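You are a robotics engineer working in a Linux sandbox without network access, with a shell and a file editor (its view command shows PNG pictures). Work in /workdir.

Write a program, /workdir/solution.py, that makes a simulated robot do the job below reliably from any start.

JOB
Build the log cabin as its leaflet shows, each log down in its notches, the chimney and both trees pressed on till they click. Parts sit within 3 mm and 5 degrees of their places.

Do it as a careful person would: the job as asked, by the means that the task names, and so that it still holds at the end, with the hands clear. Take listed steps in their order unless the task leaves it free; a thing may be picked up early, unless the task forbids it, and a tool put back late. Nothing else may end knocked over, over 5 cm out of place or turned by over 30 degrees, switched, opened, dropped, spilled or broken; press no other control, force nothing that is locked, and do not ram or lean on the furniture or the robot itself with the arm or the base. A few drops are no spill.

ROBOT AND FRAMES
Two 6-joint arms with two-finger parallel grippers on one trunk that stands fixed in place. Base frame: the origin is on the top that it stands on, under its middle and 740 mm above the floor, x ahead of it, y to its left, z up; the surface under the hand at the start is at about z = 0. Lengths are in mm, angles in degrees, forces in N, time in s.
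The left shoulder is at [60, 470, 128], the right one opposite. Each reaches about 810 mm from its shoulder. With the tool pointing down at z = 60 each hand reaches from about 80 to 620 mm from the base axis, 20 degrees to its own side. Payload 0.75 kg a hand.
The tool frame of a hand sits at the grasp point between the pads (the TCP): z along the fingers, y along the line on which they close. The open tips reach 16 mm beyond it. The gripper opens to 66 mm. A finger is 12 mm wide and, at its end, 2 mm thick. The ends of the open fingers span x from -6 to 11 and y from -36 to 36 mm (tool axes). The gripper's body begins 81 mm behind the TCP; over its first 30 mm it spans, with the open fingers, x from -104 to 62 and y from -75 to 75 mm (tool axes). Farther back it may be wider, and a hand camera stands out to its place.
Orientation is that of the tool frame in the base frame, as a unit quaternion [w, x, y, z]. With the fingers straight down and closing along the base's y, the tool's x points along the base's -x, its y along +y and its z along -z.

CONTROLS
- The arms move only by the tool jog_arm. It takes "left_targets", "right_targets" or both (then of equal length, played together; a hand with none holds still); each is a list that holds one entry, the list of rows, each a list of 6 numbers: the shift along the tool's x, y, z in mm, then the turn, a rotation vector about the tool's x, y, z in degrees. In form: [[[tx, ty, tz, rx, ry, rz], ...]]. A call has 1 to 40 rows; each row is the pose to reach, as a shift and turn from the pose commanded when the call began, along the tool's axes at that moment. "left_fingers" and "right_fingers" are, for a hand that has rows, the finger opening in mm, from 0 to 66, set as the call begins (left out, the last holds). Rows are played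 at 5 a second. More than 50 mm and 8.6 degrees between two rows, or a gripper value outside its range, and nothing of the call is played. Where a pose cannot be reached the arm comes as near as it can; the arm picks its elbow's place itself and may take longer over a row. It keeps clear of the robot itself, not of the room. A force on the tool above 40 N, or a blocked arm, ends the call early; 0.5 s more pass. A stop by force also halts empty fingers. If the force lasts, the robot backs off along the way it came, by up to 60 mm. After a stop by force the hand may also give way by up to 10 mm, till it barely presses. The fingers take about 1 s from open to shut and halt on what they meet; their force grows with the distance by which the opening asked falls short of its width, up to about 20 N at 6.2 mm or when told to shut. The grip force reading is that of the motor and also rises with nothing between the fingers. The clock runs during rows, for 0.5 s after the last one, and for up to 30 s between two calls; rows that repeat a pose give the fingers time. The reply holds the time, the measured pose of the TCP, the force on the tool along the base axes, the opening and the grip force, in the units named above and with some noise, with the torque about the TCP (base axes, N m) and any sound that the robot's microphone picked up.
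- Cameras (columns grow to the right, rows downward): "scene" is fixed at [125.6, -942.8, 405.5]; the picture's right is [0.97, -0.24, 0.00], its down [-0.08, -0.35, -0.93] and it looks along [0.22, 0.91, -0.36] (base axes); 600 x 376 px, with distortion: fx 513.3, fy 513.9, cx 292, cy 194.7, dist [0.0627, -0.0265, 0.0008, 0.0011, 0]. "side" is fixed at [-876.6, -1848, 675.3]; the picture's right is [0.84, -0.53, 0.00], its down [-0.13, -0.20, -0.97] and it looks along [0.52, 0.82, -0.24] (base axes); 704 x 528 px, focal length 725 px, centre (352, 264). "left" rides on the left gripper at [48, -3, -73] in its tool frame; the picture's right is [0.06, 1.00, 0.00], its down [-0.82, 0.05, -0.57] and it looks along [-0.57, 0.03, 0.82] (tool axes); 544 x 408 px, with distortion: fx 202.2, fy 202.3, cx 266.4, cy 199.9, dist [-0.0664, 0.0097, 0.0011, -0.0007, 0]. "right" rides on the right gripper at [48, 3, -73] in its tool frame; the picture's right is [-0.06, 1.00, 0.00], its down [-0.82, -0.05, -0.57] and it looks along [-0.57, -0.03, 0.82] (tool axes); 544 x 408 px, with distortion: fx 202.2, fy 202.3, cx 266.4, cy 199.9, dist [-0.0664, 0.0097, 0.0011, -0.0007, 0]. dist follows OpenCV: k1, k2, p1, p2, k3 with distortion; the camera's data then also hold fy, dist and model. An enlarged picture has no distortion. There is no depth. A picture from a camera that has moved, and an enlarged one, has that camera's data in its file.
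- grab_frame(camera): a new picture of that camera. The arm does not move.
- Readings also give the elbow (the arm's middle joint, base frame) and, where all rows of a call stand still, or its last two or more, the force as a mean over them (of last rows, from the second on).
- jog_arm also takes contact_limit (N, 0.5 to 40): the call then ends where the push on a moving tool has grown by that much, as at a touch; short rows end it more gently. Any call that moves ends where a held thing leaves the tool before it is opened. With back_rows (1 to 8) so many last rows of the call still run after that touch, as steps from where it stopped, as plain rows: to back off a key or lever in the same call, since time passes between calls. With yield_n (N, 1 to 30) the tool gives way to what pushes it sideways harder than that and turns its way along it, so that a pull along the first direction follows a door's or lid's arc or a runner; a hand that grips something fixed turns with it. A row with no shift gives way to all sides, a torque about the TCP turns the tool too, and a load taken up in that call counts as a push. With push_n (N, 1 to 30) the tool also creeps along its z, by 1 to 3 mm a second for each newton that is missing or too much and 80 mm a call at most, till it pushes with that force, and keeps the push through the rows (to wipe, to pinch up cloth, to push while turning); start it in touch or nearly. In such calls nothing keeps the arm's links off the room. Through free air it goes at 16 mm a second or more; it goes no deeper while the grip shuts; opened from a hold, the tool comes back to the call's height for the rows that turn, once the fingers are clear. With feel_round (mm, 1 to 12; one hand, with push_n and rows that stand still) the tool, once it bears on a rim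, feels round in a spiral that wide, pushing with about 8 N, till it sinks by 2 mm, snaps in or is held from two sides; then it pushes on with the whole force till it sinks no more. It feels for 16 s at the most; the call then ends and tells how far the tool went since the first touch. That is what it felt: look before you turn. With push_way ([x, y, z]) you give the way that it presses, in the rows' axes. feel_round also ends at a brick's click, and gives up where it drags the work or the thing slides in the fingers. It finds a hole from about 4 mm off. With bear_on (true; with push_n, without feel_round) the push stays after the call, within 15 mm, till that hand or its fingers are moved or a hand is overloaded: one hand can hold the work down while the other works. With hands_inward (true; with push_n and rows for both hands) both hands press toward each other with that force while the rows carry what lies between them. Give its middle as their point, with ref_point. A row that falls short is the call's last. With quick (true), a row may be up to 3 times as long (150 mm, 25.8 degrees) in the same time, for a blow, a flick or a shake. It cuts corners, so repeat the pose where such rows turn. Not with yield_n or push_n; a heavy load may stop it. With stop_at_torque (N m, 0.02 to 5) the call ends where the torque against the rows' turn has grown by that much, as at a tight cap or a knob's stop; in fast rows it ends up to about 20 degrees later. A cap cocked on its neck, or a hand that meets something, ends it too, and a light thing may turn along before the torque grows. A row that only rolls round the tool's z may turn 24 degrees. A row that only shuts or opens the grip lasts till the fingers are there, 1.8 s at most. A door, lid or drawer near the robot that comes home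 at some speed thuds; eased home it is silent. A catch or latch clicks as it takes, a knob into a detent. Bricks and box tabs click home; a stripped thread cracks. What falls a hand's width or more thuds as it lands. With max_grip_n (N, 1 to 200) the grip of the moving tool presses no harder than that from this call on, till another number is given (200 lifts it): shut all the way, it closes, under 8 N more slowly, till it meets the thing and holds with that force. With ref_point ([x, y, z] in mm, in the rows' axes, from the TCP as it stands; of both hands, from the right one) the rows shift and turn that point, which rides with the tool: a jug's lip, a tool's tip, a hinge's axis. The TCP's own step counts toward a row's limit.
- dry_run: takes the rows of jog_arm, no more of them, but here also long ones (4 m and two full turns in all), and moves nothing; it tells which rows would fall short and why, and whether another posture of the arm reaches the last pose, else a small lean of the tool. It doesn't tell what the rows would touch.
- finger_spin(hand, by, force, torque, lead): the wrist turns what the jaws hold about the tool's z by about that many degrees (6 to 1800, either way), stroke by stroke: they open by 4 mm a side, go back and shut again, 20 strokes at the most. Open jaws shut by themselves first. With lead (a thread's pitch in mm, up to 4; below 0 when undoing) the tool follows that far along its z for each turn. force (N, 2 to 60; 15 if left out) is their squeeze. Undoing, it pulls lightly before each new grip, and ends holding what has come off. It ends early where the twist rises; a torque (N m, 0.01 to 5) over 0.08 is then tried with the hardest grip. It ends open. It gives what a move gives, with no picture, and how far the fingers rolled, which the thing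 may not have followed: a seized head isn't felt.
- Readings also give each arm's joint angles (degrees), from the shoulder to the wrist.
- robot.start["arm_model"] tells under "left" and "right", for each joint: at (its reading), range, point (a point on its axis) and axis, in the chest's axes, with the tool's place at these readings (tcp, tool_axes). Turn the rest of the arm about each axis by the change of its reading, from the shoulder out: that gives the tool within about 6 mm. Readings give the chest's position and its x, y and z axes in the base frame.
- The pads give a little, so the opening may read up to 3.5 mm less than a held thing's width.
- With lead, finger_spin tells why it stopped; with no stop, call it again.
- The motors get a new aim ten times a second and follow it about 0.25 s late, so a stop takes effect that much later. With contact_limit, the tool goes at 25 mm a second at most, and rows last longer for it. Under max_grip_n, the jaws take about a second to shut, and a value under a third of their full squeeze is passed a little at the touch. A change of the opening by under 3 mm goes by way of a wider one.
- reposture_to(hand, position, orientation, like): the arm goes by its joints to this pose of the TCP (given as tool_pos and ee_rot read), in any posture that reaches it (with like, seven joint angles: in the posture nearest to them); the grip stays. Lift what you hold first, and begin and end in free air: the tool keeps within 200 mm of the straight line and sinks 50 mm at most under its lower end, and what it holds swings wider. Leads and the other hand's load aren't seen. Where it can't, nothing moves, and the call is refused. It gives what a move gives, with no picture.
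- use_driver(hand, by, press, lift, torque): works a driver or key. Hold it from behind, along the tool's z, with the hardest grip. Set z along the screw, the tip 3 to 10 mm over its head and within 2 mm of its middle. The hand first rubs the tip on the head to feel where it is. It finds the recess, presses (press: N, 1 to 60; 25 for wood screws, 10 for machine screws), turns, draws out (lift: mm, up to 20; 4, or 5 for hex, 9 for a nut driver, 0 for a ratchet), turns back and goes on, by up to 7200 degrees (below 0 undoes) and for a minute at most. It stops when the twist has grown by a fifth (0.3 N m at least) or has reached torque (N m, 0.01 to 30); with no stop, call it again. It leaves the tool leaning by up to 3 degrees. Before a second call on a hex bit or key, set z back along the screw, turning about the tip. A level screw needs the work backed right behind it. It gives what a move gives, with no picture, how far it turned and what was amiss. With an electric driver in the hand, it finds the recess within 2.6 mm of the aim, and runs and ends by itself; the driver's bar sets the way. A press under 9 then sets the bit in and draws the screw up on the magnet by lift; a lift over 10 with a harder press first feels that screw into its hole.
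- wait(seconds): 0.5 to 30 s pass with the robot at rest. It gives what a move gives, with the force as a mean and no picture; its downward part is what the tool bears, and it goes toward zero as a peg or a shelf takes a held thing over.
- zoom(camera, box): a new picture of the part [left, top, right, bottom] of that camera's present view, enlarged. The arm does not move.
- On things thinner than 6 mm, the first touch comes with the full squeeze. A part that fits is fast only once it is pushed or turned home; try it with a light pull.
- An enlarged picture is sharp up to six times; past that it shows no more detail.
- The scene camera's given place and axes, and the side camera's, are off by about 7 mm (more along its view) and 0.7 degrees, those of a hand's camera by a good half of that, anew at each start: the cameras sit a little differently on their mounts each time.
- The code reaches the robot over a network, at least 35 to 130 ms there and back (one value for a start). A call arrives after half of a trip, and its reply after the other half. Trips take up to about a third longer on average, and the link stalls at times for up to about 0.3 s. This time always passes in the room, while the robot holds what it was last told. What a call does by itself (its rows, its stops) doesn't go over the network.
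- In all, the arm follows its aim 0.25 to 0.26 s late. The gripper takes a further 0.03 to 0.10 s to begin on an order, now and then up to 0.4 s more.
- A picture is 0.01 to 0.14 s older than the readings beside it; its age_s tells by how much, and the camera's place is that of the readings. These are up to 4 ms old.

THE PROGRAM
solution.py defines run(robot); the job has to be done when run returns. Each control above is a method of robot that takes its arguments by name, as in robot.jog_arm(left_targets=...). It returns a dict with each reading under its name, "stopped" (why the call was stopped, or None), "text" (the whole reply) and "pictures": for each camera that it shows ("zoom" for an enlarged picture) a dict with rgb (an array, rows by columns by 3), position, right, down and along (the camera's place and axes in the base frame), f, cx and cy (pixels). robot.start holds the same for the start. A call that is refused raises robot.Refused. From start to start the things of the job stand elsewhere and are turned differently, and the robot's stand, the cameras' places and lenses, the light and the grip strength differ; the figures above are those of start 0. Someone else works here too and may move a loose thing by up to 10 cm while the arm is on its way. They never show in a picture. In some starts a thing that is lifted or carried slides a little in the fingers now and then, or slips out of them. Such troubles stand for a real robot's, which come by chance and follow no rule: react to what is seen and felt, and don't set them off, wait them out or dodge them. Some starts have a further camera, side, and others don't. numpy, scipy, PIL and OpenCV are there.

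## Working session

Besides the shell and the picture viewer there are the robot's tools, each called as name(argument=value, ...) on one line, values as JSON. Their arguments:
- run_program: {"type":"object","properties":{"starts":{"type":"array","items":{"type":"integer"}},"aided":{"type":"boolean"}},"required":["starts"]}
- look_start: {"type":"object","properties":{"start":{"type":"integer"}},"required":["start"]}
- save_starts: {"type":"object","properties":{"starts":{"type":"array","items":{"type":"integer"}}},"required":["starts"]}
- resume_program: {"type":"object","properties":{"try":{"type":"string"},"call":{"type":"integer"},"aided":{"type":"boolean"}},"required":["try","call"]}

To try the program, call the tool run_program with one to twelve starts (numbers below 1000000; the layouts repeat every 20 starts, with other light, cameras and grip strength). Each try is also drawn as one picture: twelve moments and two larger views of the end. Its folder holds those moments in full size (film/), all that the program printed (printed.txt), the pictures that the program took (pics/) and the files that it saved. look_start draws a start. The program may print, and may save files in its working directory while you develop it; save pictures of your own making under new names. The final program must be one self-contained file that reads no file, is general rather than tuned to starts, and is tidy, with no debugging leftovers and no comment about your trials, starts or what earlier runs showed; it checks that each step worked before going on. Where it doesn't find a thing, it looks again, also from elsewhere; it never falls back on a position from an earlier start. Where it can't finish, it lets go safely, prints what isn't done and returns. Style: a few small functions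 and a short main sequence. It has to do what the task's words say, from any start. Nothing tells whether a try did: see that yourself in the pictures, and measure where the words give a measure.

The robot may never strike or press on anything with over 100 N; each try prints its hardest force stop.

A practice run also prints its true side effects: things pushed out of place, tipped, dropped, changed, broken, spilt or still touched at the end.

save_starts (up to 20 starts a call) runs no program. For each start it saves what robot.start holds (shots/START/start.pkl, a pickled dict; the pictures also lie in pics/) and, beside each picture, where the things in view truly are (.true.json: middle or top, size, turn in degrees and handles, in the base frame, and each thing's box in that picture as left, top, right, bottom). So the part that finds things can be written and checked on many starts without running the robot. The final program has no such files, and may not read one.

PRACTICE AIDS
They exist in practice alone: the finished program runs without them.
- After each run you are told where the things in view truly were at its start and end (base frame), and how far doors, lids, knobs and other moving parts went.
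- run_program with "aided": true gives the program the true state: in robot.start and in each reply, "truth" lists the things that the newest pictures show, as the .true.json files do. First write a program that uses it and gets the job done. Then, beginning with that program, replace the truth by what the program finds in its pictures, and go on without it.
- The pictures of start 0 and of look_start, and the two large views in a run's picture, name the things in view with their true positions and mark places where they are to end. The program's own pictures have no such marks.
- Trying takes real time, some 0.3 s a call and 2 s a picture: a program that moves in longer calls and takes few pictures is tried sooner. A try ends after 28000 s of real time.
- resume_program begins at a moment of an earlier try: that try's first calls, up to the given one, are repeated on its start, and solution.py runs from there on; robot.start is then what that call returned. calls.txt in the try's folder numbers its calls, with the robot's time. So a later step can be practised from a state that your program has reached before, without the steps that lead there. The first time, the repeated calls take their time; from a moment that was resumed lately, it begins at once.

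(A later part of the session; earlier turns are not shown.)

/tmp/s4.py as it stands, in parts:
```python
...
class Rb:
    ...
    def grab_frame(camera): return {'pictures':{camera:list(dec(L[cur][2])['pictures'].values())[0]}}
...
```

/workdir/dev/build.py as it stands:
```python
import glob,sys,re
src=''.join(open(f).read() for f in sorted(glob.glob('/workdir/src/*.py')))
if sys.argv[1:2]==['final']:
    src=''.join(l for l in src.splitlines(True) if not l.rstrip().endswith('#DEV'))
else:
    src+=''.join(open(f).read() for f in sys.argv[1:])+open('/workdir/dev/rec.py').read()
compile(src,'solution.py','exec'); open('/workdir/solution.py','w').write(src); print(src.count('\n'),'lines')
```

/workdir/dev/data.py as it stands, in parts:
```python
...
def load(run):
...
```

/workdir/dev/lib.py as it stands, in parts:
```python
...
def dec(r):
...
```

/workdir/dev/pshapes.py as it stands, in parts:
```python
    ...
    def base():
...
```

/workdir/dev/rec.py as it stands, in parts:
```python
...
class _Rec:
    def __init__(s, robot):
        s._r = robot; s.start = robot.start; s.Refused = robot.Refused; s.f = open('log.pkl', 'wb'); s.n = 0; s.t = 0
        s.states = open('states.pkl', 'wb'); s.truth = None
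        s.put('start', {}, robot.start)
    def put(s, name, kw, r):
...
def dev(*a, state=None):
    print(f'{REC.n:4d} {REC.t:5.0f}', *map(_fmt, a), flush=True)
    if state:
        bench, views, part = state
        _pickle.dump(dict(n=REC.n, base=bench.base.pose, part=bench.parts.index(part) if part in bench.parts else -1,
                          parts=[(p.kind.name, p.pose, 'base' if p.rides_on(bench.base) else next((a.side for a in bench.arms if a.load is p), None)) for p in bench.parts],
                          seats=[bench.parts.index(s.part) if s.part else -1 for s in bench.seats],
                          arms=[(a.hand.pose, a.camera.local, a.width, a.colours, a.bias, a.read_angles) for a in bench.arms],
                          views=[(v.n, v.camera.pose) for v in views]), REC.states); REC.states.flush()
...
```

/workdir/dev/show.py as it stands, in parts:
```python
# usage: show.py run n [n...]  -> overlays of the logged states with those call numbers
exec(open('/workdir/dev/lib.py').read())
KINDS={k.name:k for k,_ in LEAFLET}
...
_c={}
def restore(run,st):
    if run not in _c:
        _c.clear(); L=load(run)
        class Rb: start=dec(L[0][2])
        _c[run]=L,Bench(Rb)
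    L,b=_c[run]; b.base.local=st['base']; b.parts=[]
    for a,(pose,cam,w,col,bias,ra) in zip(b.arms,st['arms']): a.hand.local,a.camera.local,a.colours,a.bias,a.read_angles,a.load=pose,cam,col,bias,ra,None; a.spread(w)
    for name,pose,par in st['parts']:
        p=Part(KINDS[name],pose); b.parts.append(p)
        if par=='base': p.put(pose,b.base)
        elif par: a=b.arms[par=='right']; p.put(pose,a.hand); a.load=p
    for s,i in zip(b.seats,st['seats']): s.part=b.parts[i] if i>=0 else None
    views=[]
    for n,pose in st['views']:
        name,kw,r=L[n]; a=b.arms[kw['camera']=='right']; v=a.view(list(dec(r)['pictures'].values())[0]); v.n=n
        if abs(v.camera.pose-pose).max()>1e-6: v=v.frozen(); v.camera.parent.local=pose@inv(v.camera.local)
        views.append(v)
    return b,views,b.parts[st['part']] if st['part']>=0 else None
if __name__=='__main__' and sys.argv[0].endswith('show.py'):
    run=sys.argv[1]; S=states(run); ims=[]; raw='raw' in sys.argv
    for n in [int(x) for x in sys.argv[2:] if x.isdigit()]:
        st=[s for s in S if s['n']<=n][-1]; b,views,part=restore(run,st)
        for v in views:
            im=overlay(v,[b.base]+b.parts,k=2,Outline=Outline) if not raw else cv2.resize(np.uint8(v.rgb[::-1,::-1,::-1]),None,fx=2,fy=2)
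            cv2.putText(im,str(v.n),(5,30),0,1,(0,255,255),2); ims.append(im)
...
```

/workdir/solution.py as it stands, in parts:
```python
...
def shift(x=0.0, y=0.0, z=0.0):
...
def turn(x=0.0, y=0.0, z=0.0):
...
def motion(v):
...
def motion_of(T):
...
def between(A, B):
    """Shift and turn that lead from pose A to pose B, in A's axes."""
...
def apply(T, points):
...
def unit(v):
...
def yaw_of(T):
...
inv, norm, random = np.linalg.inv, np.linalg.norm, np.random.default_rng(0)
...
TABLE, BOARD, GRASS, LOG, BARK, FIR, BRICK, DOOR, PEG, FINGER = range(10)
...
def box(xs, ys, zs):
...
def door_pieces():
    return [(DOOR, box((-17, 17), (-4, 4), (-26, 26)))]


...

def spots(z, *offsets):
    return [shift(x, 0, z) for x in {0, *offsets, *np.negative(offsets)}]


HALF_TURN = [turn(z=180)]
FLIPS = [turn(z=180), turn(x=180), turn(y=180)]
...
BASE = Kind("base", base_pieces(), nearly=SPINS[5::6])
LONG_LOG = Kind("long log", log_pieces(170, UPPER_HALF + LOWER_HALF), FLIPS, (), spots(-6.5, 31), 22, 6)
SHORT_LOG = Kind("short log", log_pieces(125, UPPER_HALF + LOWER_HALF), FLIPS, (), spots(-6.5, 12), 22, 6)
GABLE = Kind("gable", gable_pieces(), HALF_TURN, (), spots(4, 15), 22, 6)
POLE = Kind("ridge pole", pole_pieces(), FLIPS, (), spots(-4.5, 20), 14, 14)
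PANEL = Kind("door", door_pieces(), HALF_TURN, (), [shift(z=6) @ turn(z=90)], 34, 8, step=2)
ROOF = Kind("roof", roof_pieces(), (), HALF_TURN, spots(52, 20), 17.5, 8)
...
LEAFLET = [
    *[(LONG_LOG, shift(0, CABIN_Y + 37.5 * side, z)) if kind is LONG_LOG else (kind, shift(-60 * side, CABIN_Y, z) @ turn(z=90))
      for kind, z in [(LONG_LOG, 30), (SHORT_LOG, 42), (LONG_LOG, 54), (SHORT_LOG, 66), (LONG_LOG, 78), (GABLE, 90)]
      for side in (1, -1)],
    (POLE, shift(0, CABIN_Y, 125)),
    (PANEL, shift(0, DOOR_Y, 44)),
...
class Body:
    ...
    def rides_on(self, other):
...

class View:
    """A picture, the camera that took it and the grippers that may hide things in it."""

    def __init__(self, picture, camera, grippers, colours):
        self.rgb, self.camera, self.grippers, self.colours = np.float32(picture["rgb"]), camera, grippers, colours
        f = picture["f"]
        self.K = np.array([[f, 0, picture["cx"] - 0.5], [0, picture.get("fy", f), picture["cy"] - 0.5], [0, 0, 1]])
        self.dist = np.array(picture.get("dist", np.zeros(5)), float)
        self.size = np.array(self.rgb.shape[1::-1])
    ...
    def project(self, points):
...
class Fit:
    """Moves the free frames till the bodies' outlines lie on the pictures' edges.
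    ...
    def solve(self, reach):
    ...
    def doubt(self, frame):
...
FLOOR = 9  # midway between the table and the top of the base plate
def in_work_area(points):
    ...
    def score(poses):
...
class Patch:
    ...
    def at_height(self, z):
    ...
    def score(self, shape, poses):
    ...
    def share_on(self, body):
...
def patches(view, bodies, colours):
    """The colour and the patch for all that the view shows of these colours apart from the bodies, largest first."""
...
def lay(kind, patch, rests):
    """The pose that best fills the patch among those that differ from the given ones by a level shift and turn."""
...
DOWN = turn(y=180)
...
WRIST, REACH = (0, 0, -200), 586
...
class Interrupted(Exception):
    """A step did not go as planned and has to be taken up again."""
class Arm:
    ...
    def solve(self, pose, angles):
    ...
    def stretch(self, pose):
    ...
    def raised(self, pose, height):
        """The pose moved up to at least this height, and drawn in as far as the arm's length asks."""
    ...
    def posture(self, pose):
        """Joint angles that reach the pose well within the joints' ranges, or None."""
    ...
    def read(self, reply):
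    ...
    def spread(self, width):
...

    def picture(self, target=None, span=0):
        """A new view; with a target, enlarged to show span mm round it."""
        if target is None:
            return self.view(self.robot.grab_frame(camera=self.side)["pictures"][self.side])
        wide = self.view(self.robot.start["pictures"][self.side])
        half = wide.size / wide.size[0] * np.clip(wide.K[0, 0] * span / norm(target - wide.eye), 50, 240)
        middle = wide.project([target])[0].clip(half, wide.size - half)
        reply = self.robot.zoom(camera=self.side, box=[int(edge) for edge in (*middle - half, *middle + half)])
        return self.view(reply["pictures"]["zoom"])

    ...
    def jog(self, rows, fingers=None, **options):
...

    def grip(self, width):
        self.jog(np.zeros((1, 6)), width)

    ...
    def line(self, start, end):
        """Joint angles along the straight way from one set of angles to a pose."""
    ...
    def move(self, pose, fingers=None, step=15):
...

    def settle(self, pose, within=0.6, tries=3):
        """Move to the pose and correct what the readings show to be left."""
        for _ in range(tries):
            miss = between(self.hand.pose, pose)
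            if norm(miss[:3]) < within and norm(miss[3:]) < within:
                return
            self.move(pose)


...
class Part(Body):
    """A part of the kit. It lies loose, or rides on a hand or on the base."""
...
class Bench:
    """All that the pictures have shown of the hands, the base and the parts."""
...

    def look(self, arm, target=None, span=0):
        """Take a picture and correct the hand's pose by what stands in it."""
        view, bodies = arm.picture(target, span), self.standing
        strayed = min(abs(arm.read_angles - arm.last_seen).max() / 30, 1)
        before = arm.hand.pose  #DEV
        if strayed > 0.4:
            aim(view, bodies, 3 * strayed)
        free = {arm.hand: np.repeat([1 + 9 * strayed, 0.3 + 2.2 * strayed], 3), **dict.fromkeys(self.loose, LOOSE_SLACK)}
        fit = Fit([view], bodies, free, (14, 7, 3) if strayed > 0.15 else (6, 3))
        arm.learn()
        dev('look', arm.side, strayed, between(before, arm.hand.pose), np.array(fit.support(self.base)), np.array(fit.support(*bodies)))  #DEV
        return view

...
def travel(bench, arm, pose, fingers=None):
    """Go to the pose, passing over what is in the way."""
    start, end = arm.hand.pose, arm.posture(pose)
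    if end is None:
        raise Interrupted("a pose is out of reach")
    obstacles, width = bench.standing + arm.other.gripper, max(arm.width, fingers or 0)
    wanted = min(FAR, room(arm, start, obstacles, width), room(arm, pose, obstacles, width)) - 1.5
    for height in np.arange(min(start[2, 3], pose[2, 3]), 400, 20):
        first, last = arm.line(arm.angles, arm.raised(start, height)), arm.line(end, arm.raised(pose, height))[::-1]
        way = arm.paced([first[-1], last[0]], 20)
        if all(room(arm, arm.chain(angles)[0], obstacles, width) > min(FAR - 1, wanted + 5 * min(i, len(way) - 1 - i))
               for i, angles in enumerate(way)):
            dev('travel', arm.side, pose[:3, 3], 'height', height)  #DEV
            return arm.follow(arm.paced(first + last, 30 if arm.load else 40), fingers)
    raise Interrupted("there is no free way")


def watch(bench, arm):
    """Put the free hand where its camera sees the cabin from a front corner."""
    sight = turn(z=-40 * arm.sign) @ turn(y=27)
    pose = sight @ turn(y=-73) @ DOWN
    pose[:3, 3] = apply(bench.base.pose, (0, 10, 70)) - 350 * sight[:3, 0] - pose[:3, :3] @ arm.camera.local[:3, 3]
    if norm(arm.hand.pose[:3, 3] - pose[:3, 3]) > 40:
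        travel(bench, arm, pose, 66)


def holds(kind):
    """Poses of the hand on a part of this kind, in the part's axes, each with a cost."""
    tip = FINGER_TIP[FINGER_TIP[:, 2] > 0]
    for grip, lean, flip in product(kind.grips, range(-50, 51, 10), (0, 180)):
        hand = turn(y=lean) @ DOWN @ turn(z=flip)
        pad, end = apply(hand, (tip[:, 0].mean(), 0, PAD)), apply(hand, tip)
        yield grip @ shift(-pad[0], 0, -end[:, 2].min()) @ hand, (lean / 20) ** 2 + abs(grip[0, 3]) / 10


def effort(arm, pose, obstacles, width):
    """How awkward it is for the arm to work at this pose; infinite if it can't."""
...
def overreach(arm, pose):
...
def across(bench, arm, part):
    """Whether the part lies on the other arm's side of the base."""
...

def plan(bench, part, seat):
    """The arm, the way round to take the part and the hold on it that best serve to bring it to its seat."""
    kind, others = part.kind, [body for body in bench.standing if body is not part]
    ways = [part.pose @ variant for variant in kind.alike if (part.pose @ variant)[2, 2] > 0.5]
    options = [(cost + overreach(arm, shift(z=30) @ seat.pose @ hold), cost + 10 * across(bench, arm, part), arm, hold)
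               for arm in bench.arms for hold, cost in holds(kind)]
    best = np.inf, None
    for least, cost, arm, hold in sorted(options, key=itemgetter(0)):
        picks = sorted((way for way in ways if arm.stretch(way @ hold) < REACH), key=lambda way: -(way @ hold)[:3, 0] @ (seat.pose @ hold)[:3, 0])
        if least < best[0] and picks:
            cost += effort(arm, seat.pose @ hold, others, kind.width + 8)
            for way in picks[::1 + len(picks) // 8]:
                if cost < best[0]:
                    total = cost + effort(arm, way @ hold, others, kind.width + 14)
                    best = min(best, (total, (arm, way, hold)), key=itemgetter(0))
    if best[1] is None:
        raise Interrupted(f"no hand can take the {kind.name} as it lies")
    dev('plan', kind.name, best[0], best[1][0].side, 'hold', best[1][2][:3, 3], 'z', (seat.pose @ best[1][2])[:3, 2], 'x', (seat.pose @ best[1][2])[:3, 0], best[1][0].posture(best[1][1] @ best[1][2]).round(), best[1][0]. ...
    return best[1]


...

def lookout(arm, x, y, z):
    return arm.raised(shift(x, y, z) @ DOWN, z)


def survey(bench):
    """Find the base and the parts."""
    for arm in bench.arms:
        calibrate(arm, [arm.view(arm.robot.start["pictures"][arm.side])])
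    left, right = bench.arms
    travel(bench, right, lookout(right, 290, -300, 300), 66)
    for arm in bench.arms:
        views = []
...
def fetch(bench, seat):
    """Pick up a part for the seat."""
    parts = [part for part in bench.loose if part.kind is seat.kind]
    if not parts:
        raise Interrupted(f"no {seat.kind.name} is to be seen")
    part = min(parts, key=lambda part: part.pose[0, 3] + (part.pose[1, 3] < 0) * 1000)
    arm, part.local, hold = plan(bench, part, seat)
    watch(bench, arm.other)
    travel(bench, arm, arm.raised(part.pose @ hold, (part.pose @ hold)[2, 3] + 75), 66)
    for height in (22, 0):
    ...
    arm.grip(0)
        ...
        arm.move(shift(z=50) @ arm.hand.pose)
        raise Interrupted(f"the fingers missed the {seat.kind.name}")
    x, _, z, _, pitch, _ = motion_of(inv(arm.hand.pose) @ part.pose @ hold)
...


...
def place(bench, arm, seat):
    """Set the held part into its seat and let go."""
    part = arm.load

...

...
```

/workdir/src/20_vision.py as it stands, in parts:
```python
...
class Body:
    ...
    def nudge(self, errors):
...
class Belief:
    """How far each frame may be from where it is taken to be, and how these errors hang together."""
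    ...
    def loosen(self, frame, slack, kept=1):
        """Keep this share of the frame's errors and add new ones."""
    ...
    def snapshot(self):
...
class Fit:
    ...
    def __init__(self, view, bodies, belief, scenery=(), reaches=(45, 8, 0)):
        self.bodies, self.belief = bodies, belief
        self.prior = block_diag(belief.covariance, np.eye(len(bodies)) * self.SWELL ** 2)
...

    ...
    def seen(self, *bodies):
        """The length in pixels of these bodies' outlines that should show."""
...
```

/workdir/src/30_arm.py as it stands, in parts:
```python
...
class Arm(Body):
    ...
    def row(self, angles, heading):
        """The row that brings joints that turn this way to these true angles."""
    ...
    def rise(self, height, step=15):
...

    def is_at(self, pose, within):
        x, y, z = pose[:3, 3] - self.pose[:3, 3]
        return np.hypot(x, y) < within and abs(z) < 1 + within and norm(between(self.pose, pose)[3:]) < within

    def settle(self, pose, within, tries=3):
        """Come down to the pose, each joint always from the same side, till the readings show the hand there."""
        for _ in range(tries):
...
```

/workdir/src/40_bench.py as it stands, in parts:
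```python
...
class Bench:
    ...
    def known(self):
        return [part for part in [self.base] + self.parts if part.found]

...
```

```bash
cd /workdir && export OMP_NUM_THREADS=1 && python3 - <<'E'
import re
def sub(f,a,b):
    s=open(f).read(); assert a in s,(f,a); open(f,'w').write(s.replace(a,b))
def cut(f,a,b,new):
    s=open(f).read(); i=s.index(a); j=s.index(b,i) if b else len(s); open(f,'w').write(s[:i]+new+s[j:])
open('dev/ed.py','w').write('''def sub(f,a,b):
    f=__import__('glob').glob(f'/workdir/src/{f}*')[0]; s=open(f).read(); assert a in s,(f,a); open(f,'w').write(s.replace(a,b))
def cut(f,a,b,new):
    f=__import__('glob').glob(f'/workdir/src/{f}*')[0]; s=open(f).read(); i=s.index(a); j=s.index(b,i) if b else len(s); open(f,'w').write(s[:i]+new+s[j:])
''')
exec(open('dev/ed.py').read())
sub('15',"return [(DOOR, box((-17, 17), (-4, 4), (-26, 26)))]","return [(DOOR, box((-17, 17), (-4, 4), (-26, 26))), (PEG, box((-8.5, 8.5), (-4.3, -4), (4, 16)))]")
cut('15','def spots','HALF_TURN =','''def spots(z, offset, roll=0):
    return [turn(x=a) @ shift(x, 0, z) for a in {roll, -roll} for x in {0, offset, -offset}]


SLANTED = spots(-5, 0, 13) + spots(-4, 0, 25)
''')
sub('15','spots(-6.5, 31)','spots(-6, 31) + SLANTED'); sub('15','spots(-6.5, 12)','spots(-6, 12) + SLANTED')
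sub('15','door_pieces(), HALF_TURN, (),','door_pieces(), (), HALF_TURN,')
sub('20','self.bodies, self.belief = bodies, belief','self.view, self.bodies, self.belief = view, bodies, belief')
cut('30','    def is_at(','    def settle(','''    def is_at(self, pose, within):
        body = self.load or self.tips[0]
        aside, above = misfit(body, pose @ body.local)
        return aside < within and abs(above) < 1 + within

''')
sub('30',"    def grip(self, width):",'''    def reaches(self, pose, width):
        """Whether the hand keeps clear of the arm's own foot at this pose and opening."""
        if not self.cramped(pose):
            return True
        if abs(self.width - width) > 1:
            self.grip(width)
        nearer = shift(*3 * unit((self.points[0] - pose[:3, 3]) * [1, 1, 0])) @ pose
        rows = [self.row(self.solve(shift(z=z) @ nearer, self.posture(pose)), 0).tolist() for z in (60, -3)]
        return "short" not in self.robot.dry_run(**{self.side + "_targets": [rows]})["text"]

    def cramped(self, pose):
        return norm(pose[:2, 3] - self.points[0, :2]) < 185

    def grip(self, width):''')
sub('20','class View:','''def misfit(body, pose):
    """How far the body's corners lie at most beside, and above or below, where they would be at the pose."""
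    off = apply(body.pose, body.shape.corners) - apply(pose, body.shape.corners)
    return norm(off[:, :2], axis=1).max(), max(off[:, 2], key=abs)


class View:''')
cut('40','    def look(',None,'''    def look(self, arm, target=None):
        """Take a picture, enlarged round the target if there is one, and correct hands and parts by it."""
        for moved in self.arms:
            kept = np.exp(-abs(moved.readings - moved.last_seen).max() / 50)
            self.belief.loosen(moved, np.kron([0, np.sqrt(1.005 - kept ** 2)], PASSING_BIAS), np.repeat([1, kept], 6))
            moved.nudge(moved.bias * [[0], [kept - 1]])
            moved.last_seen = moved.readings
        for part in self.known:
            self.belief.loosen(part, DRIFT * ([1, 1, 0, 0, 0, 1] if part is self.base else 1))
        pose = arm.pose  #DEV
        fit = Fit(arm.picture(target), self.known or arm.tips, self.belief)
        if self.base.found: dev('look', arm.side, between(pose, arm.pose), 'base', fit.support(self.base), int(fit.seen(self.base)), 'all', fit.support(*self.known), int(fit.seen(*self.known)), 'surprise', int(getattr(fit, 'surprise', 0)), *[f'{b.kind.name}:{fit.support(b):.2f}' for b in self.known if fit.seen(b) > 60 and fit.support(b) < .6], state=(self, [fit.view], arm.load))  #DEV
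        return fit

    def confirm(self, fit, part, slack):
        """Whether the picture bears the part out, where it was or within the slack of that."""
        if fit.seen(part) < 60 or fit.support(part) > 0.7:
            return True
        before = self.belief.snapshot()
        self.belief.loosen(part, slack)
        pose = part.pose  #DEV
        support = Fit(fit.view, [part], self.belief, self.known).support(part)
        dev('CONFIRM', part.kind.name, fit.support(part), int(fit.seen(part)), support, between(pose, part.pose))  #DEV
        if support > max(0.65, fit.support(part) + 0.12):
            return True
        restore(before)
        return fit.support(part) > 0.5

    def recognise(self, kind, patch, rests, slack):
        """How well a part of this kind explains the patch, from 0 to 1, and that part."""
        pose = lay(kind, patch, rests)
        if patch.score(kind.shape, pose[None])[0] < -0.3 or patch.share_on(Part(kind, pose)) < 0.5:
            return 0, None
        support, part = self.way_round(kind, pose, patch.view, slack)
        return support * min(patch.share_on(part) + 0.05, 1), part

    def way_round(self, kind, pose, view, slack):
        """The support and the part for that way round near the pose which the view bears out best."""
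        trials = []
        for variant in kind.nearly:
            part = Part(kind, pose @ variant)
            fit = Fit(view, [part], Belief({part: slack}), self.known)
            trials.append((fit.seen(part) * (fit.support(part) - 0.5), fit.support(part), part))
        if len(trials) > 1: dev('  ways', kind.name, np.array([t[:2] for t in trials]))  #DEV
        return max(trials, key=itemgetter(0))[1:]

    def admit(self, part, pose, view, slack):
        part.put(pose)
        part.found = True
        self.belief.loosen(part, (150, 150, *slack, 45), 0)
        Fit(view, [part], self.belief, self.known, (12, 6, 0))

    def discover(self, arm, view):
        """Take note of the missing parts that show whole in the view."""
        for colour, patch in patches(view, self.known, {part.shape.colour for part in self.missing}):
            if patch.whole and in_work_area(patch.at_height(20)):
                kinds = dict.fromkeys(kind for kind, _ in LEAFLET if kind.shape.colour == colour)
                quality, like = max((self.recognise(kind, patch, [shift(z=FLOOR) @ kind.upright], (4, 4, 4, 0.5, 0.5, 3))
                                     for kind in kinds), key=itemgetter(0))
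                if like: dev('found', like.kind.name, quality, motion_of(like.pose))  #DEV
                for part in [part for part in self.missing if quality > 0.7 and part.kind is like.kind][:1]:
                    if len(part.kind.nearly) > 1:
                        like = self.way_round(part.kind, like.pose, arm.picture(like), (2, 2, 2, 0.5, 0.5, 1))[1]
                    self.admit(part, shift(*like.pose[:2, 3], FLOOR) @ turn(z=yaw_of(like.pose)) @ part.kind.upright, view, (2, 0.1, 0.1))

    def find_base(self, view):
        for _, patch in islice(patches(view, self.known, [GRASS]), 1):
            quality, like = self.recognise(BASE, patch, [BASE.upright], (10, 10, 10, 3, 3, 5))
            dev('base', quality)  #DEV
            if quality > 0.75:
                self.admit(self.base, shift(*like.pose[:2, 3]) @ turn(z=yaw_of(like.pose)), view, (0, 0, 0))
''')
sub('40',"return [part for part in [self.base] + self.parts if part.found]","return [part for part in [self.base] + self.parts if part.found and (self.base.found or not part.rides_on(self.base))]")
cut('30','    def picture(','        reply = self.robot.zoom','''    def picture(self, body=None):
        """A new view, enlarged round the body if one is given."""
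        if body is None:
            return self.view(self.robot.grab_frame(camera=self.side)["pictures"][self.side])
        wide, target = self.view(self.robot.start["pictures"][self.side]), apply(body.pose, body.shape.middle)
        half = wide.size / wide.size[0] * np.clip(wide.K[0, 0] * (60 + body.shape.radius) / norm(target - wide.eye), 50, 240)
        middle = wide.project([target])[0].clip(half, wide.size - half)
''')
sub('50',"30 if arm.load else 40), fingers)","30 if arm.load else 40), fingers, trust=1)")
cut('50','def plan(',None,'''def opening(arm, part):
    return part.kind.width + (8 if arm.cramped(part.pose) else 14)


def plan(bench, part, seat):
    """The arm, the way round to take the part and the hold on it that best serve to bring it to its seat."""
    kind, others = part.kind, [body for body in bench.standing if body is not part]
    ways = [part.pose @ variant for variant in kind.alike if (part.pose @ variant)[2, 2] > 0.5]
    options = [(cost + overreach(arm, shift(z=30) @ seat.pose @ hold), cost + 10 * across(bench, arm, part), arm, hold)
               for arm in bench.arms for hold, cost in holds(kind)]
    best = np.inf, None
    for least, cost, arm, hold in sorted(options, key=itemgetter(0)):
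        picks = sorted((way for way in ways if arm.stretch(way @ hold) < REACH), key=lambda way: -(way @ hold)[:3, 0] @ (seat.pose @ hold)[:3, 0])
        if least < best[0] and picks:
            cost += effort(arm, seat.pose @ hold, others, kind.width + 8)
            for way in picks[::1 + len(picks) // 8]:
                if cost < best[0]:
                    total = cost + effort(arm, way @ hold, others, opening(arm, part))
                    if total < best[0] and arm.reaches(way @ hold, opening(arm, part)):
                        best = total, (arm, way, hold)
    if best[1] is None:
        raise Interrupted(f"no hand can take the {kind.name} as it lies")
    dev('PLAN', kind.name, best[0], best[1][0].side, 'hold', best[1][2][:3, 3], 'z', (seat.pose @ best[1][2])[:3, 2], 'x', (seat.pose @ best[1][2])[:3, 0], best[1][0].posture(best[1][1] @ best[1][2]).round(), best[1][0].posture(seat.pose @ best[1][2]).round())  #DEV
    return best[1]
''')
sub('50',"(lean / 20) ** 2 + abs(grip[0, 3]) / 10","(lean / 20) ** 2 + abs(grip[0, 3]) / 10 + 150 * (1 - grip[2, 2])")
sub('50','''def watch(bench, arm):''','''def lookout(arm, x, y, z):
    return arm.raised(shift(x, y, z) @ DOWN, z)


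def park(bench, arm):
    """Take the free hand out of the other's way."""
    if arm.pose[1, 3] * arm.sign < 280 or arm.pose[2, 3] < 200:
        travel(bench, arm, lookout(arm, 280, 340 * arm.sign, 290), 66)


def watch(bench, arm):''')
E
cat > src/60_task.py <<'E'


# ---------------------------------------------------------------- the steps

GRIPPED = np.array([1.5, 0.5, 1.5, 3, 1.5, 0.7])  # how far a part may shift and turn as the fingers shut
SLID = np.array([4, 0.2, 3, 1, 4, 0.3])  # and how far on its way
NUDGED = np.array([5, 5, 4, 4, 4, 4])
LOOKOUTS = [(300, 130, 270), (280, 340, 300), (410, 340, 270), (400, 130, 270), (220, 230, 270), (340, 460, 300)]


def search(bench):
    """Look from one place after another till the base and all parts are found."""
    for arm, (x, y, z) in [*product(bench.arms, LOOKOUTS[:3]), *product(bench.arms[::-1], LOOKOUTS[3:])]:
        if (bench.missing or not bench.base.found) and not arm.load:
            park(bench, arm.other)
            travel(bench, arm, lookout(arm, x, 35 + y * arm.sign, z), 66)
            view = bench.look(arm).view
            if not bench.base.found:
                bench.find_base(view)
            if bench.base.found:
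                bench.discover(arm, view)


def require(bench, fit, part, slack):
    """Give the step up unless the picture bears the part out."""
    if not bench.confirm(fit, part, slack):
        part.found = part.parent in bench.arms
        raise Interrupted(f"the {part.kind.name} is not where it was")


def fetch(bench, seat):
    """Pick up a part for the seat."""
    parts = [part for part in bench.standing if part.kind is seat.kind and all(part is not s.part for s in bench.seats)]
    if not parts or not bench.base.found:
        raise Interrupted(f"no {seat.kind.name if bench.base.found else 'base'} is to be seen")
    part = min(parts, key=lambda part: norm(part.pose[:3, 3] - seat.pose[:3, 3]))
    arm, way, hold = plan(bench, part, seat)
    part.put(way)
    watch(bench, arm.other)
    above = apply(way, part.shape.corners)[:, 2].max() - (way @ hold)[2, 3] + 24
    travel(bench, arm, arm.raised(way @ hold, (way @ hold)[2, 3] + above + 40), opening(arm, part))
    require(bench, bench.look(arm), part, NUDGED)
    arm.move(arm.raised(part.pose @ hold, (part.pose @ hold)[2, 3] + above), trust=1)
    require(bench, bench.look(arm), part, NUDGED)
    arm.move(shift(z=2) @ part.pose @ hold, step=10)
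    require(bench, bench.look(arm), part, NUDGED)
    arm.settle(part.pose @ hold, 1.3)
    arm.grip(0)
    dev('GRIPPED', arm.width, between(part.pose @ hold, arm.pose))  #DEV
    if not -6 < arm.width - part.kind.width < 3:
        arm.grip(opening(arm, part))
        part.found = False
        raise Interrupted(f"the fingers missed the {seat.kind.name}")
    x, _, z, _, pitch, _ = motion_of(inv(arm.pose) @ part.pose @ hold)
    arm.load, part.parent, part.local = part, arm, motion([x, 0, z, 0, pitch, 0]) @ inv(hold)
    bench.belief.loosen(part, GRIPPED, 0)
    arm.rise(25)
    return arm


def inspect(bench, arm, part, slack):
    """Measure the part and the cabin with both hands' cameras."""
    bench.belief.loosen(part, slack)
    before = part.local  #DEV
    for looker, target in [(arm.other, part), (arm, None)]:
        fit = bench.look(looker, target)
        require(bench, fit, bench.base, NUDGED * [1, 1, 0, 0, 0, 0.5])
        require(bench, fit, part, 2 * (SLID if arm.load else NUDGED))
    dev('inspect', between(before, part.local), 'doubt', bench.belief.doubt(part))  #DEV


def align(bench, arm, seat):
    """Bring the held part to just above where it would meet its seat."""
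    part = arm.load

    def over(height):
        return shift(z=part.kind.depth + height) @ seat.pose @ inv(part.local)

    travel(bench, arm, over(25))
    inspect(bench, arm, part, SLID)
    arm.move(over(7), trust=1)
    for within in np.linspace(0.8, 1.4, 5):
        inspect(bench, arm, part, SLID / 4)
        dev('OVER', between(over(3) @ part.local, part.pose))  #DEV
        if arm.is_at(over(3), within):
            return
        arm.settle(over(3), within - 0.1)


def lower(bench, arm, seat):
    """Bring the held part straight down, and tell whether it went home."""
    part = arm.load
    if part.kind.clicks:
        reply = arm.jog(np.zeros((10, 6)), push_n=12, feel_round=3, push_way=(-arm.pose[2, :3]).tolist())
        dev('PUSH', reply['stopped'], [l for l in reply['text'].split('\n') if not l.startswith((arm.other.side, 'chest'))])  #DEV
    else:
        arm.move(shift(z=seat.pose[2, 3] - part.pose[2, 3] - 2) @ arm.pose, step=5)
    inspect(bench, arm, part, SLID / 2)
    dev('DOWN', between(seat.pose, part.pose))  #DEV
    return part.pose[2, 3] - seat.pose[2, 3] < 2.5


def place(bench, arm, seat):
    """Set the held part into its seat and let go."""
    part = arm.load
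    watch(bench, arm.other)
    align(bench, arm, seat)
    if not lower(bench, arm, seat):
        raise Interrupted(f"the {part.kind.name} did not go down")
    arm.grip(part.kind.width + 8)
    part.put(part.pose, bench.base)
    arm.load = None
    bench.belief.loosen(part, np.zeros(6), 0)
    arm.rise(apply(part.pose, part.shape.corners)[:, 2].max() - arm.pose[2, 3] + 40)
    inspect(bench, arm, part, NUDGED / 3)
    dev('PLACED', part.kind.name, between(seat.pose, part.pose))  #DEV
    seat.part = part
    if part.kind is ROOF:
        bench.seats[-3].parent = part


def recover(bench):
    for arm in bench.arms:
        if arm.load and arm.width < arm.load.kind.width - 8:
            arm.load.put(arm.load.pose)
            arm.load.found, arm.load = False, None
        if arm.pose[2, 3] < 190:
            arm.rise(30)


def run(robot):
    bench = Bench(robot)
    for seat in bench.seats:
        for _ in range(4):
            try:
                search(bench)
                place(bench, next((arm for arm in bench.arms if arm.load), None) or fetch(bench, seat), seat)
                break
            except Interrupted as reason:
                dev('INTERRUPTED', reason)  #DEV
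                recover(bench)
        else:
            return
E
python3 - <<'E'
exec(open('/workdir/dev/ed.py').read())
sub('50',"travel(bench, arm, lookout(arm, 280, 340 * arm.sign, 290), 66)","travel(bench, arm, lookout(arm, 280, 340 * arm.sign, 290))")
s=open('/workdir/dev/rec.py').read()
s=s.replace("    print(f'{REC.n:4d} {REC.t:5.0f}', *map(_fmt, a), flush=True)","    line = ' '.join([f'{REC.n:4d} {REC.t:4.0f}', *map(_fmt, a)]); print(line, file=REC.txt, flush=True)\n    if a[0] in ('INTERRUPTED',): print(line[:150], flush=True)")
s=s.replace("s.states = open","s.txt = open('dev.txt', 'w'); s.states = open").replace("a.hand.pose","a.pose").replace("a.read_angles","a.readings")
s=s.replace("None)) for p in bench.parts]","None), p.found) for p in bench.parts], cov=bench.belief.covariance.astype('f4')")
open('/workdir/dev/rec.py','w').write(s)
s=open('/workdir/dev/show.py').read()
a=s.index("    L,b=_c[run]"); e=s.index("if __name__")
s=s[:a]+'''    L,b=_c[run]; b.base.local=st['base']; b.base.found=True; b.belief.covariance=st['cov'].astype(float)
    for a,(pose,cam,w,col,bias,ra) in zip(b.arms,st['arms']): a.local,a.camera.local,a.colours,a.bias,a.readings,a.last_seen,a.load=pose,cam,col,bias,ra,ra,None; a.spread(w)
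    for p,(name,pose,par,found) in zip(b.parts,st['parts']):
        p.put(pose); p.found=found
        if par=='base': p.put(pose,b.base)
        elif par: a=b.arms[par=='right']; p.put(pose,a); a.load=p
    for s,i in zip(b.seats,st['seats']): s.part=b.parts[i] if i>=0 else None
    views=[]
    for n,pose in st['views']:
        name,kw,r=L[n]; a=b.arms[kw['camera']=='right']; v=a.view(list(dec(r)['pictures'].values())[0]); v.n=n
        views.append(v)
    return b,views,b.parts[st['part']] if st['part']>=0 else None
'''+s[e:]
s=s.replace("def restore(","def recall(").replace("=restore(run,st)","=recall(run,st)").replace("[b.base]+b.parts,k=2","b.known,k=2")
open('/workdir/dev/show.py','w').write(s)
s=open('/workdir/dev/lib.py').read()
s=s.replace("    return b\n","    for p in [b.base]+b.parts: p.found=True\n    return b\n")
open('/workdir/dev/lib.py','w').write(s)
E
python3 dev/build.py; python3 -m pyflakes solution.py 2>&1 | head
```

```text
1256 lines
python3.13: No module named pyflakes
```

run_program(starts=[0,1], aided=true)

```text
start 0: the program ran to its end; ended at 159 s after 115 calls; force stops 0; side effects: lc long3 is still touched; picture: runs/013_start0/film.png
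truly, at the start (base frame, mm): cabin base middle [328.0, 45.0, 15.0], turned -96.0 degrees; long log middle [221.0, 298.0, 21.0], turned -86.0 degrees; long log middle [274.0, 301.0, 21.0], turned -86.0 degrees; short log middle [210.0, 478.0, 21.0], turned -86.0 degrees; short log middle [263.0, 481.0, 21.0], turned -86.0 degrees; long log middle [327.0, 305.0, 21.0], turned -86.0 degrees; long log middle [380.0, 308.0, 21.0], turned -86.0 degrees; short log middle [315.0, 484.0, 21.0], turned -86.0 degrees; short log middle [368.0, 488.0, 21.0], turned -86.0 degrees; long log middle [433.0, 311.0, 21.0], turned -86.0 degrees; long log middle [486.0, 315.0, 21.0], turned -86.0 degrees; gable middle [429.0, 491.0, 37.0], turned -86.0 degrees; gable middle [470.0, -240.0, 37.0], turned -104.0 degrees; ridge pole middle [430.0, -405.0, 16.0], turned -104.0 degrees; cabin door panel middle [338.0, -188.0, 35.0], turned -104.0 degrees; cabin roof middle [309.0, -371.0, 46.0], turned -104.0 degrees
truly, at the end (base frame, mm): cabin base middle [328.0, 45.0, 15.0], turned -96.0 degrees; long log middle [221.0, 298.0, 21.0], turned -86.0 degrees; long log middle [274.0, 301.0, 21.0], turned -86.0 degrees; short log middle [210.0, 478.0, 21.0], turned -86.0 degrees; short log middle [263.0, 481.0, 21.0], turned -86.0 degrees; long log middle [327.0, 305.0, 21.0], turned -86.0 degrees; long log middle [386.0, 38.0, 62.0], turned -97.0 degrees; short log middle [315.0, 484.0, 21.0], turned -86.0 degrees; short log middle [368.0, 488.0, 21.0], turned -86.0 degrees; long log middle [434.0, 311.0, 21.0], turned -86.0 degrees; long log middle [486.0, 315.0, 21.0], turned -86.0 degrees; gable middle [429.0, 491.0, 37.0], turned -86.0 degrees; gable middle [470.0, -240.0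, 37.0], turned -104.0 degrees; ridge pole middle [430.0, -405.0, 16.0], turned -104.0 degrees; cabin door panel middle [338.0, -188.0, 35.0], turned -104.0 degrees; cabin roof middle [309.0, -371.0, 46.0], turned -104.0 degrees
  25   44 INTERRUPTED stopped in row 11 (left hand): the held thing left the tool; the commanded pose is now the measured one
  68  106 INTERRUPTED the long log did not go down
  95  136 INTERRUPTED the long log did not go down
 114  156 INTERRUPTED the long log did not go down

start 1: the program ran to its end; ended at 440 s after 373 calls; force stops 0; side effects: none; picture: runs/013_start1/film.png
truly, at the start (base frame, mm): cabin base middle [287.0, 36.0, 15.0], turned -97.0 degrees; long log middle [209.0, 280.0, 21.0], turned -87.0 degrees; long log middle [262.0, 283.0, 21.0], turned -87.0 degrees; short log middle [199.0, 459.0, 21.0], turned -87.0 degrees; short log middle [252.0, 463.0, 21.0], turned -87.0 degrees; long log middle [315.0, 286.0, 21.0], turned -87.0 degrees; long log middle [368.0, 289.0, 21.0], turned -87.0 degrees; short log middle [304.0, 466.0, 21.0], turned -87.0 degrees; short log middle [357.0, 469.0, 21.0], turned -87.0 degrees; long log middle [421.0, 292.0, 21.0], turned -87.0 degrees; long log middle [474.0, 295.0, 21.0], turned -87.0 degrees; gable middle [418.0, 472.0, 37.0], turned -87.0 degrees; gable middle [453.0, -233.0, 37.0], turned -94.0 degrees; ridge pole middle [440.0, -403.0, 16.0], turned -94.0 degrees; cabin door panel middle [315.0, -203.0, 35.0], turned -94.0 degrees; cabin roof middle [316.0, -388.0, 46.0], turned -94.0 degrees
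truly, at the end (base frame, mm): cabin base middle [287.0, 36.0, 15.0], turned -97.0 degrees; long log middle [270.0, 37.0, 54.0], turned -97.0 degrees; long log middle [270.0, 38.0, 30.0], turned -97.0 degrees; short log middle [301.0, -26.0, 66.0], turned -7.0 degrees; short log middle [301.0, -26.0, 42.0], turned -7.0 degrees; long log middle [345.0, 29.0, 30.0], turned -97.0 degrees; long log middle [345.0, 28.0, 54.0], turned -97.0 degrees; short log middle [314.0, 92.0, 42.0], turned -7.0 degrees; short log middle [315.0, 93.0, 66.0], turned -7.0 degrees; long log middle [345.0, 28.0, 77.0], turned -97.0 degrees; long log middle [270.0, 38.0, 77.0], turned -97.0 degrees; gable middle [418.0, 472.0, 37.0], turned -87.0 degrees; gable middle [453.0, -233.0, 37.0], turned -94.0 degrees; ridge pole middle [440.0, -403.0, 16.0], turned -94.0 degrees; cabin door panel middle [315.0, -203.0, 35.0], turned -94.0 degrees; cabin roof middle [316.0, -388.0, 46.0], turned -94.0 degrees
 370  434 INTERRUPTED no hand can take the gable as it lies
 371  436 INTERRUPTED no hand can take the gable as it lies
 372  438 INTERRUPTED no hand can take the gable as it lies
 373  440 INTERRUPTED no hand can take the gable as it lies
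```

```bash
cd /workdir; sed -n '22,75p' runs/013_start0/dev.txt | cut -c1-200; echo; grep -E 'PLACED|DOWN|GRIPPED|CONFIRM|SOUND' runs/013_start1/dev.txt | cut -c1-150
```

```text
   7   13 found gable 0.98 [424 492 20.6 .03 -.04 -86.3]
   7   13 found long log 0.99 [479 316 22.2 -.02 -.03 -86.7]
   7   13 travel right [300 -95 270] height 270.00
   9   17 look right [1.69 -2.63 1.07 .29 1.56 3.25] base 1.00 1208 all 0.98 2566 surprise 6
   9   17   ways roof [93.1 .71 106 .75]
   9   17 found roof 0.72 [310 -369 8.73 -.06 .10 -103]
  10   17   ways roof [117 .59 86.3 .56]
  10   17 found tree 1.00 [218 -236 8.88 -.03 -.00 130]
  10   17 found tree 1.00 [235 -164 8.34 -.02 -.00 109]
  10   17 found chimney 1.00 [200 -312 6.69 -.03 .02 98.3]
  10   17   ways door [36.2 .97 38.7 .99]
  10   17 found door 0.99 [338 -189 32.9 .03 -.10 -97.8]
  11   17   ways door [127 .75 134 .86]
  11   17 travel right [280 -305 300] height 271.87
  13   21 look right [-.12 -.77 -.95 -.12 -.16 .12] base 0.97 1085 all 0.95 1959 surprise 5
  13   21 travel right [410 -305 270] height 270.00
  15   24 look right [.07 .12 -.17 -.15 -.00 -.03] base 0.96 733 all 0.86 1161 surprise 2
  15   24 found gable 0.99 [467 -240 20.1 .00 .05 76.8]
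  15   24 found ridge pole 0.94 [428 -405 15.9 .00 -.00 -103]
  15   24 PLAN long log 1.08 left hold [3.25 .00 9.4] z [.00 .00 -1] x [.10 .99 .00] [27 11 116 -.00 53 -59] [53 43 61 -.00 77 -43]
  15   24 travel right [167 -96.3 213] height 213.38
  16   28 travel left [375 307 97] height 96.95
  18   33 look left [2.55 .77 -.53 .03 .36 -.07] base 0.97 467 all 0.94 4653 surprise 20 roof:0.59
  20   35 look left [.91 .59 -.24 -.08 .02 -.00] base 0.93 525 all 0.94 3799 surprise 16 door:0.57
  22   38 look left [.52 .16 .11 .01 .01 -.04] base 0.91 531 all 0.91 2863 surprise 13
  23   39 GRIPPED 20.80 [.78 .33 -.01 .11 -.47 .10]
  24   41 travel left [382 38.4 70.4] height 73.31
  25   44 STOP stopped in row 11 (left hand): the held thing left the tool; the commanded pose is now the measured one
  25   44 INTERRUPTED stopped in row 11 (left hand): the held thing left the tool; the commanded pose is now the measured one
  26   46 travel right [280 -340 290] height 210.60
  27   50 travel left [300 165 270] height 108.93
  29   54 look left [1.77 -1.92 .44 -.10 .13 .05] base 0.99 1198 all 0.93 4606 surprise 12
  29   54 travel left [280 375 300] height 275.88
  31   58 look left [.17 .28 -.68 .09 -.14 .04] base 0.96 1073 all 0.96 4283 surprise 7
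  31   58 travel left [410 375 270] height 270.00
  33   60 look left [-.82 -.59 .53 .08 -.08 .03] base 0.96 628 all 0.93 3043 surprise 13
  33   60 found long log 0.77 [411 241 21.1 .03 -.00 -84.4]
  33   60 PLAN long log 4.79 left hold [33.2 .00 10.5] z [-.02 -.17 -.98] x [.10 .98 -.17] [33 21 101 10 52 -57] [53 42 62 7 69 -45]
  33   60 travel right [168 -96.6 213] height 213.35
  34   65 travel left [414 208 97] height 97.05
  36   70 look left [.94 -.10 -.03 .08 .04 -.06] base 0.95 557 all 0.90 2605 surprise 16
  38   72 look left [.39 .33 .16 -.01 .06 -.05] base 0.96 440 all 0.86 2494 surprise 12
  38   72 CONFIRM long log 0.69 726 0.77 [-4.39 -.03 2.23 -.51 .59 -.01]
  40   74 look left [.14 -.20 -.28 -.04 .01 .10] base 0.87 410 all 0.81 2196 surprise 10
  41   75 GRIPPED 23.60 [.06 -.77 2.96 .26 .44 .06]
  42   77 travel left [379 6.43 68.6] height 75.52
  44   80 look right [5.29 .02 2.12 .12 .45 -.63] base 0.94 1933 all 0.94 2823 surprise 15
  45   80 look left [-.13 .54 -.77 -.09 -.09 -.05] base 0.96 1045 all 0.78 2001 surprise 4 long log:0.55 roof:0.56
  45   80 CONFIRM long log 0.55 663 0.93 [-6.3 .47 8.38 -1.3 3.7 -.32]
  45   80 inspect [-4.26 .34 5.61 -4.78 3.83 -.27] doubt [3.44 .22 2.13 1.86 .91 .53]
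  47   82 look right [.31 -.11 .12 .02 .03 -.03] base 0.94 1813 all 0.95 2567 surprise 24
  48   82 look left [.45 2.26 -2.05 -.31 -.03 .06] base 0.90 964 all 0.75 1820 surprise 24 long log:0.54 roof:0.59
  48   82 CONFIRM long log 0.54 634 0.93 [-7.72 -.46 7.1 -.26 3.63 .46]
  48   82 inspect [-.84 -.36 .29 -6.25 1.77 .77] doubt [3.5 .25 2.21 1.75 .90 .56]

  24   42 GRIPPED 20.50 [.89 -.29 .08 .08 .05 .06]
  53   79 DOWN [.99 1.12 -.07 .33 .06 .05]
  57   82 PLACED long log [1.07 .96 .04 .92 -.03 .12]
  65   94 GRIPPED 20.70 [.62 .88 -.76 -.17 .20 .36]
  84  116 DOWN [-.19 .40 -.19 .41 .08 .00]
  88  120 PLACED long log [-.13 .38 -.52 .36 -.01 .10]
  97  136 GRIPPED 20.80 [-.31 -1.2 .61 .35 -.00 .06]
 115  157 DOWN [-.05 -1.32 -.51 -.23 .26 -.27]
 119  160 PLACED short log [-.00 -1.15 -.70 -.11 .16 -.11]
 127  174 GRIPPED 20.60 [-.74 -.21 1.46 .24 .07 .34]
 142  193 DOWN [-.03 -.11 .28 -1.21 .45 -.46]
 146  196 PLACED short log [.18 -.13 .12 -1.51 .39 -.51]
 156  214 GRIPPED 20.50 [.41 -1.04 .12 -.06 .14 -.10]
 169  227 DOWN [.50 1.32 -.73 -.63 -.01 -.05]
 173  230 PLACED long log [.69 1.37 -.94 -.64 .01 .02]
 181  243 GRIPPED 20.60 [-.31 -.50 1.56 .02 -.30 .18]
 195  258 DOWN [-.21 .34 .04 .60 -.26 .20]
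 199  262 PLACED long log [-1.17 1.04 -.84 -.04 -.54 -.02]
 208  278 GRIPPED 20.60 [-.43 -.37 .70 .01 -.13 .10]
 227  301 DOWN [.21 -.17 -.68 .00 .14 -.14]
 231  305 PLACED short log [.15 -.31 -.67 .40 .32 .13]
 284  323 GRIPPED 20.80 [-.83 -.25 -.63 .09 .11 -.32]
 307  353 DOWN [.47 -.32 .16 .06 .67 -.20]
 311  357 PLACED short log [.53 -.46 -.01 -.06 .67 -.18]
 321  374 GRIPPED 20.70 [-.31 .30 1.45 .44 -.02 .06]
 334  388 DOWN [1.88 .96 -1.02 -.58 .06 -.24]
 337  392 CONFIRM long log 0.70 283 0.60 [-3.5 4.87 4.75 3.88 -2.85 1.41]
 338  392 PLACED long log [1.87 .53 -4.47 -.56 .02 -.37]
 346  404 GRIPPED 20.50 [.89 -.47 2.01 .33 -.05 -.34]
 366  430 DOWN [-.61 -.16 -.15 .22 -.69 -.06]
 370  434 PLACED long log [.45 -.61 -1.15 -.10 .55 -.08]
```

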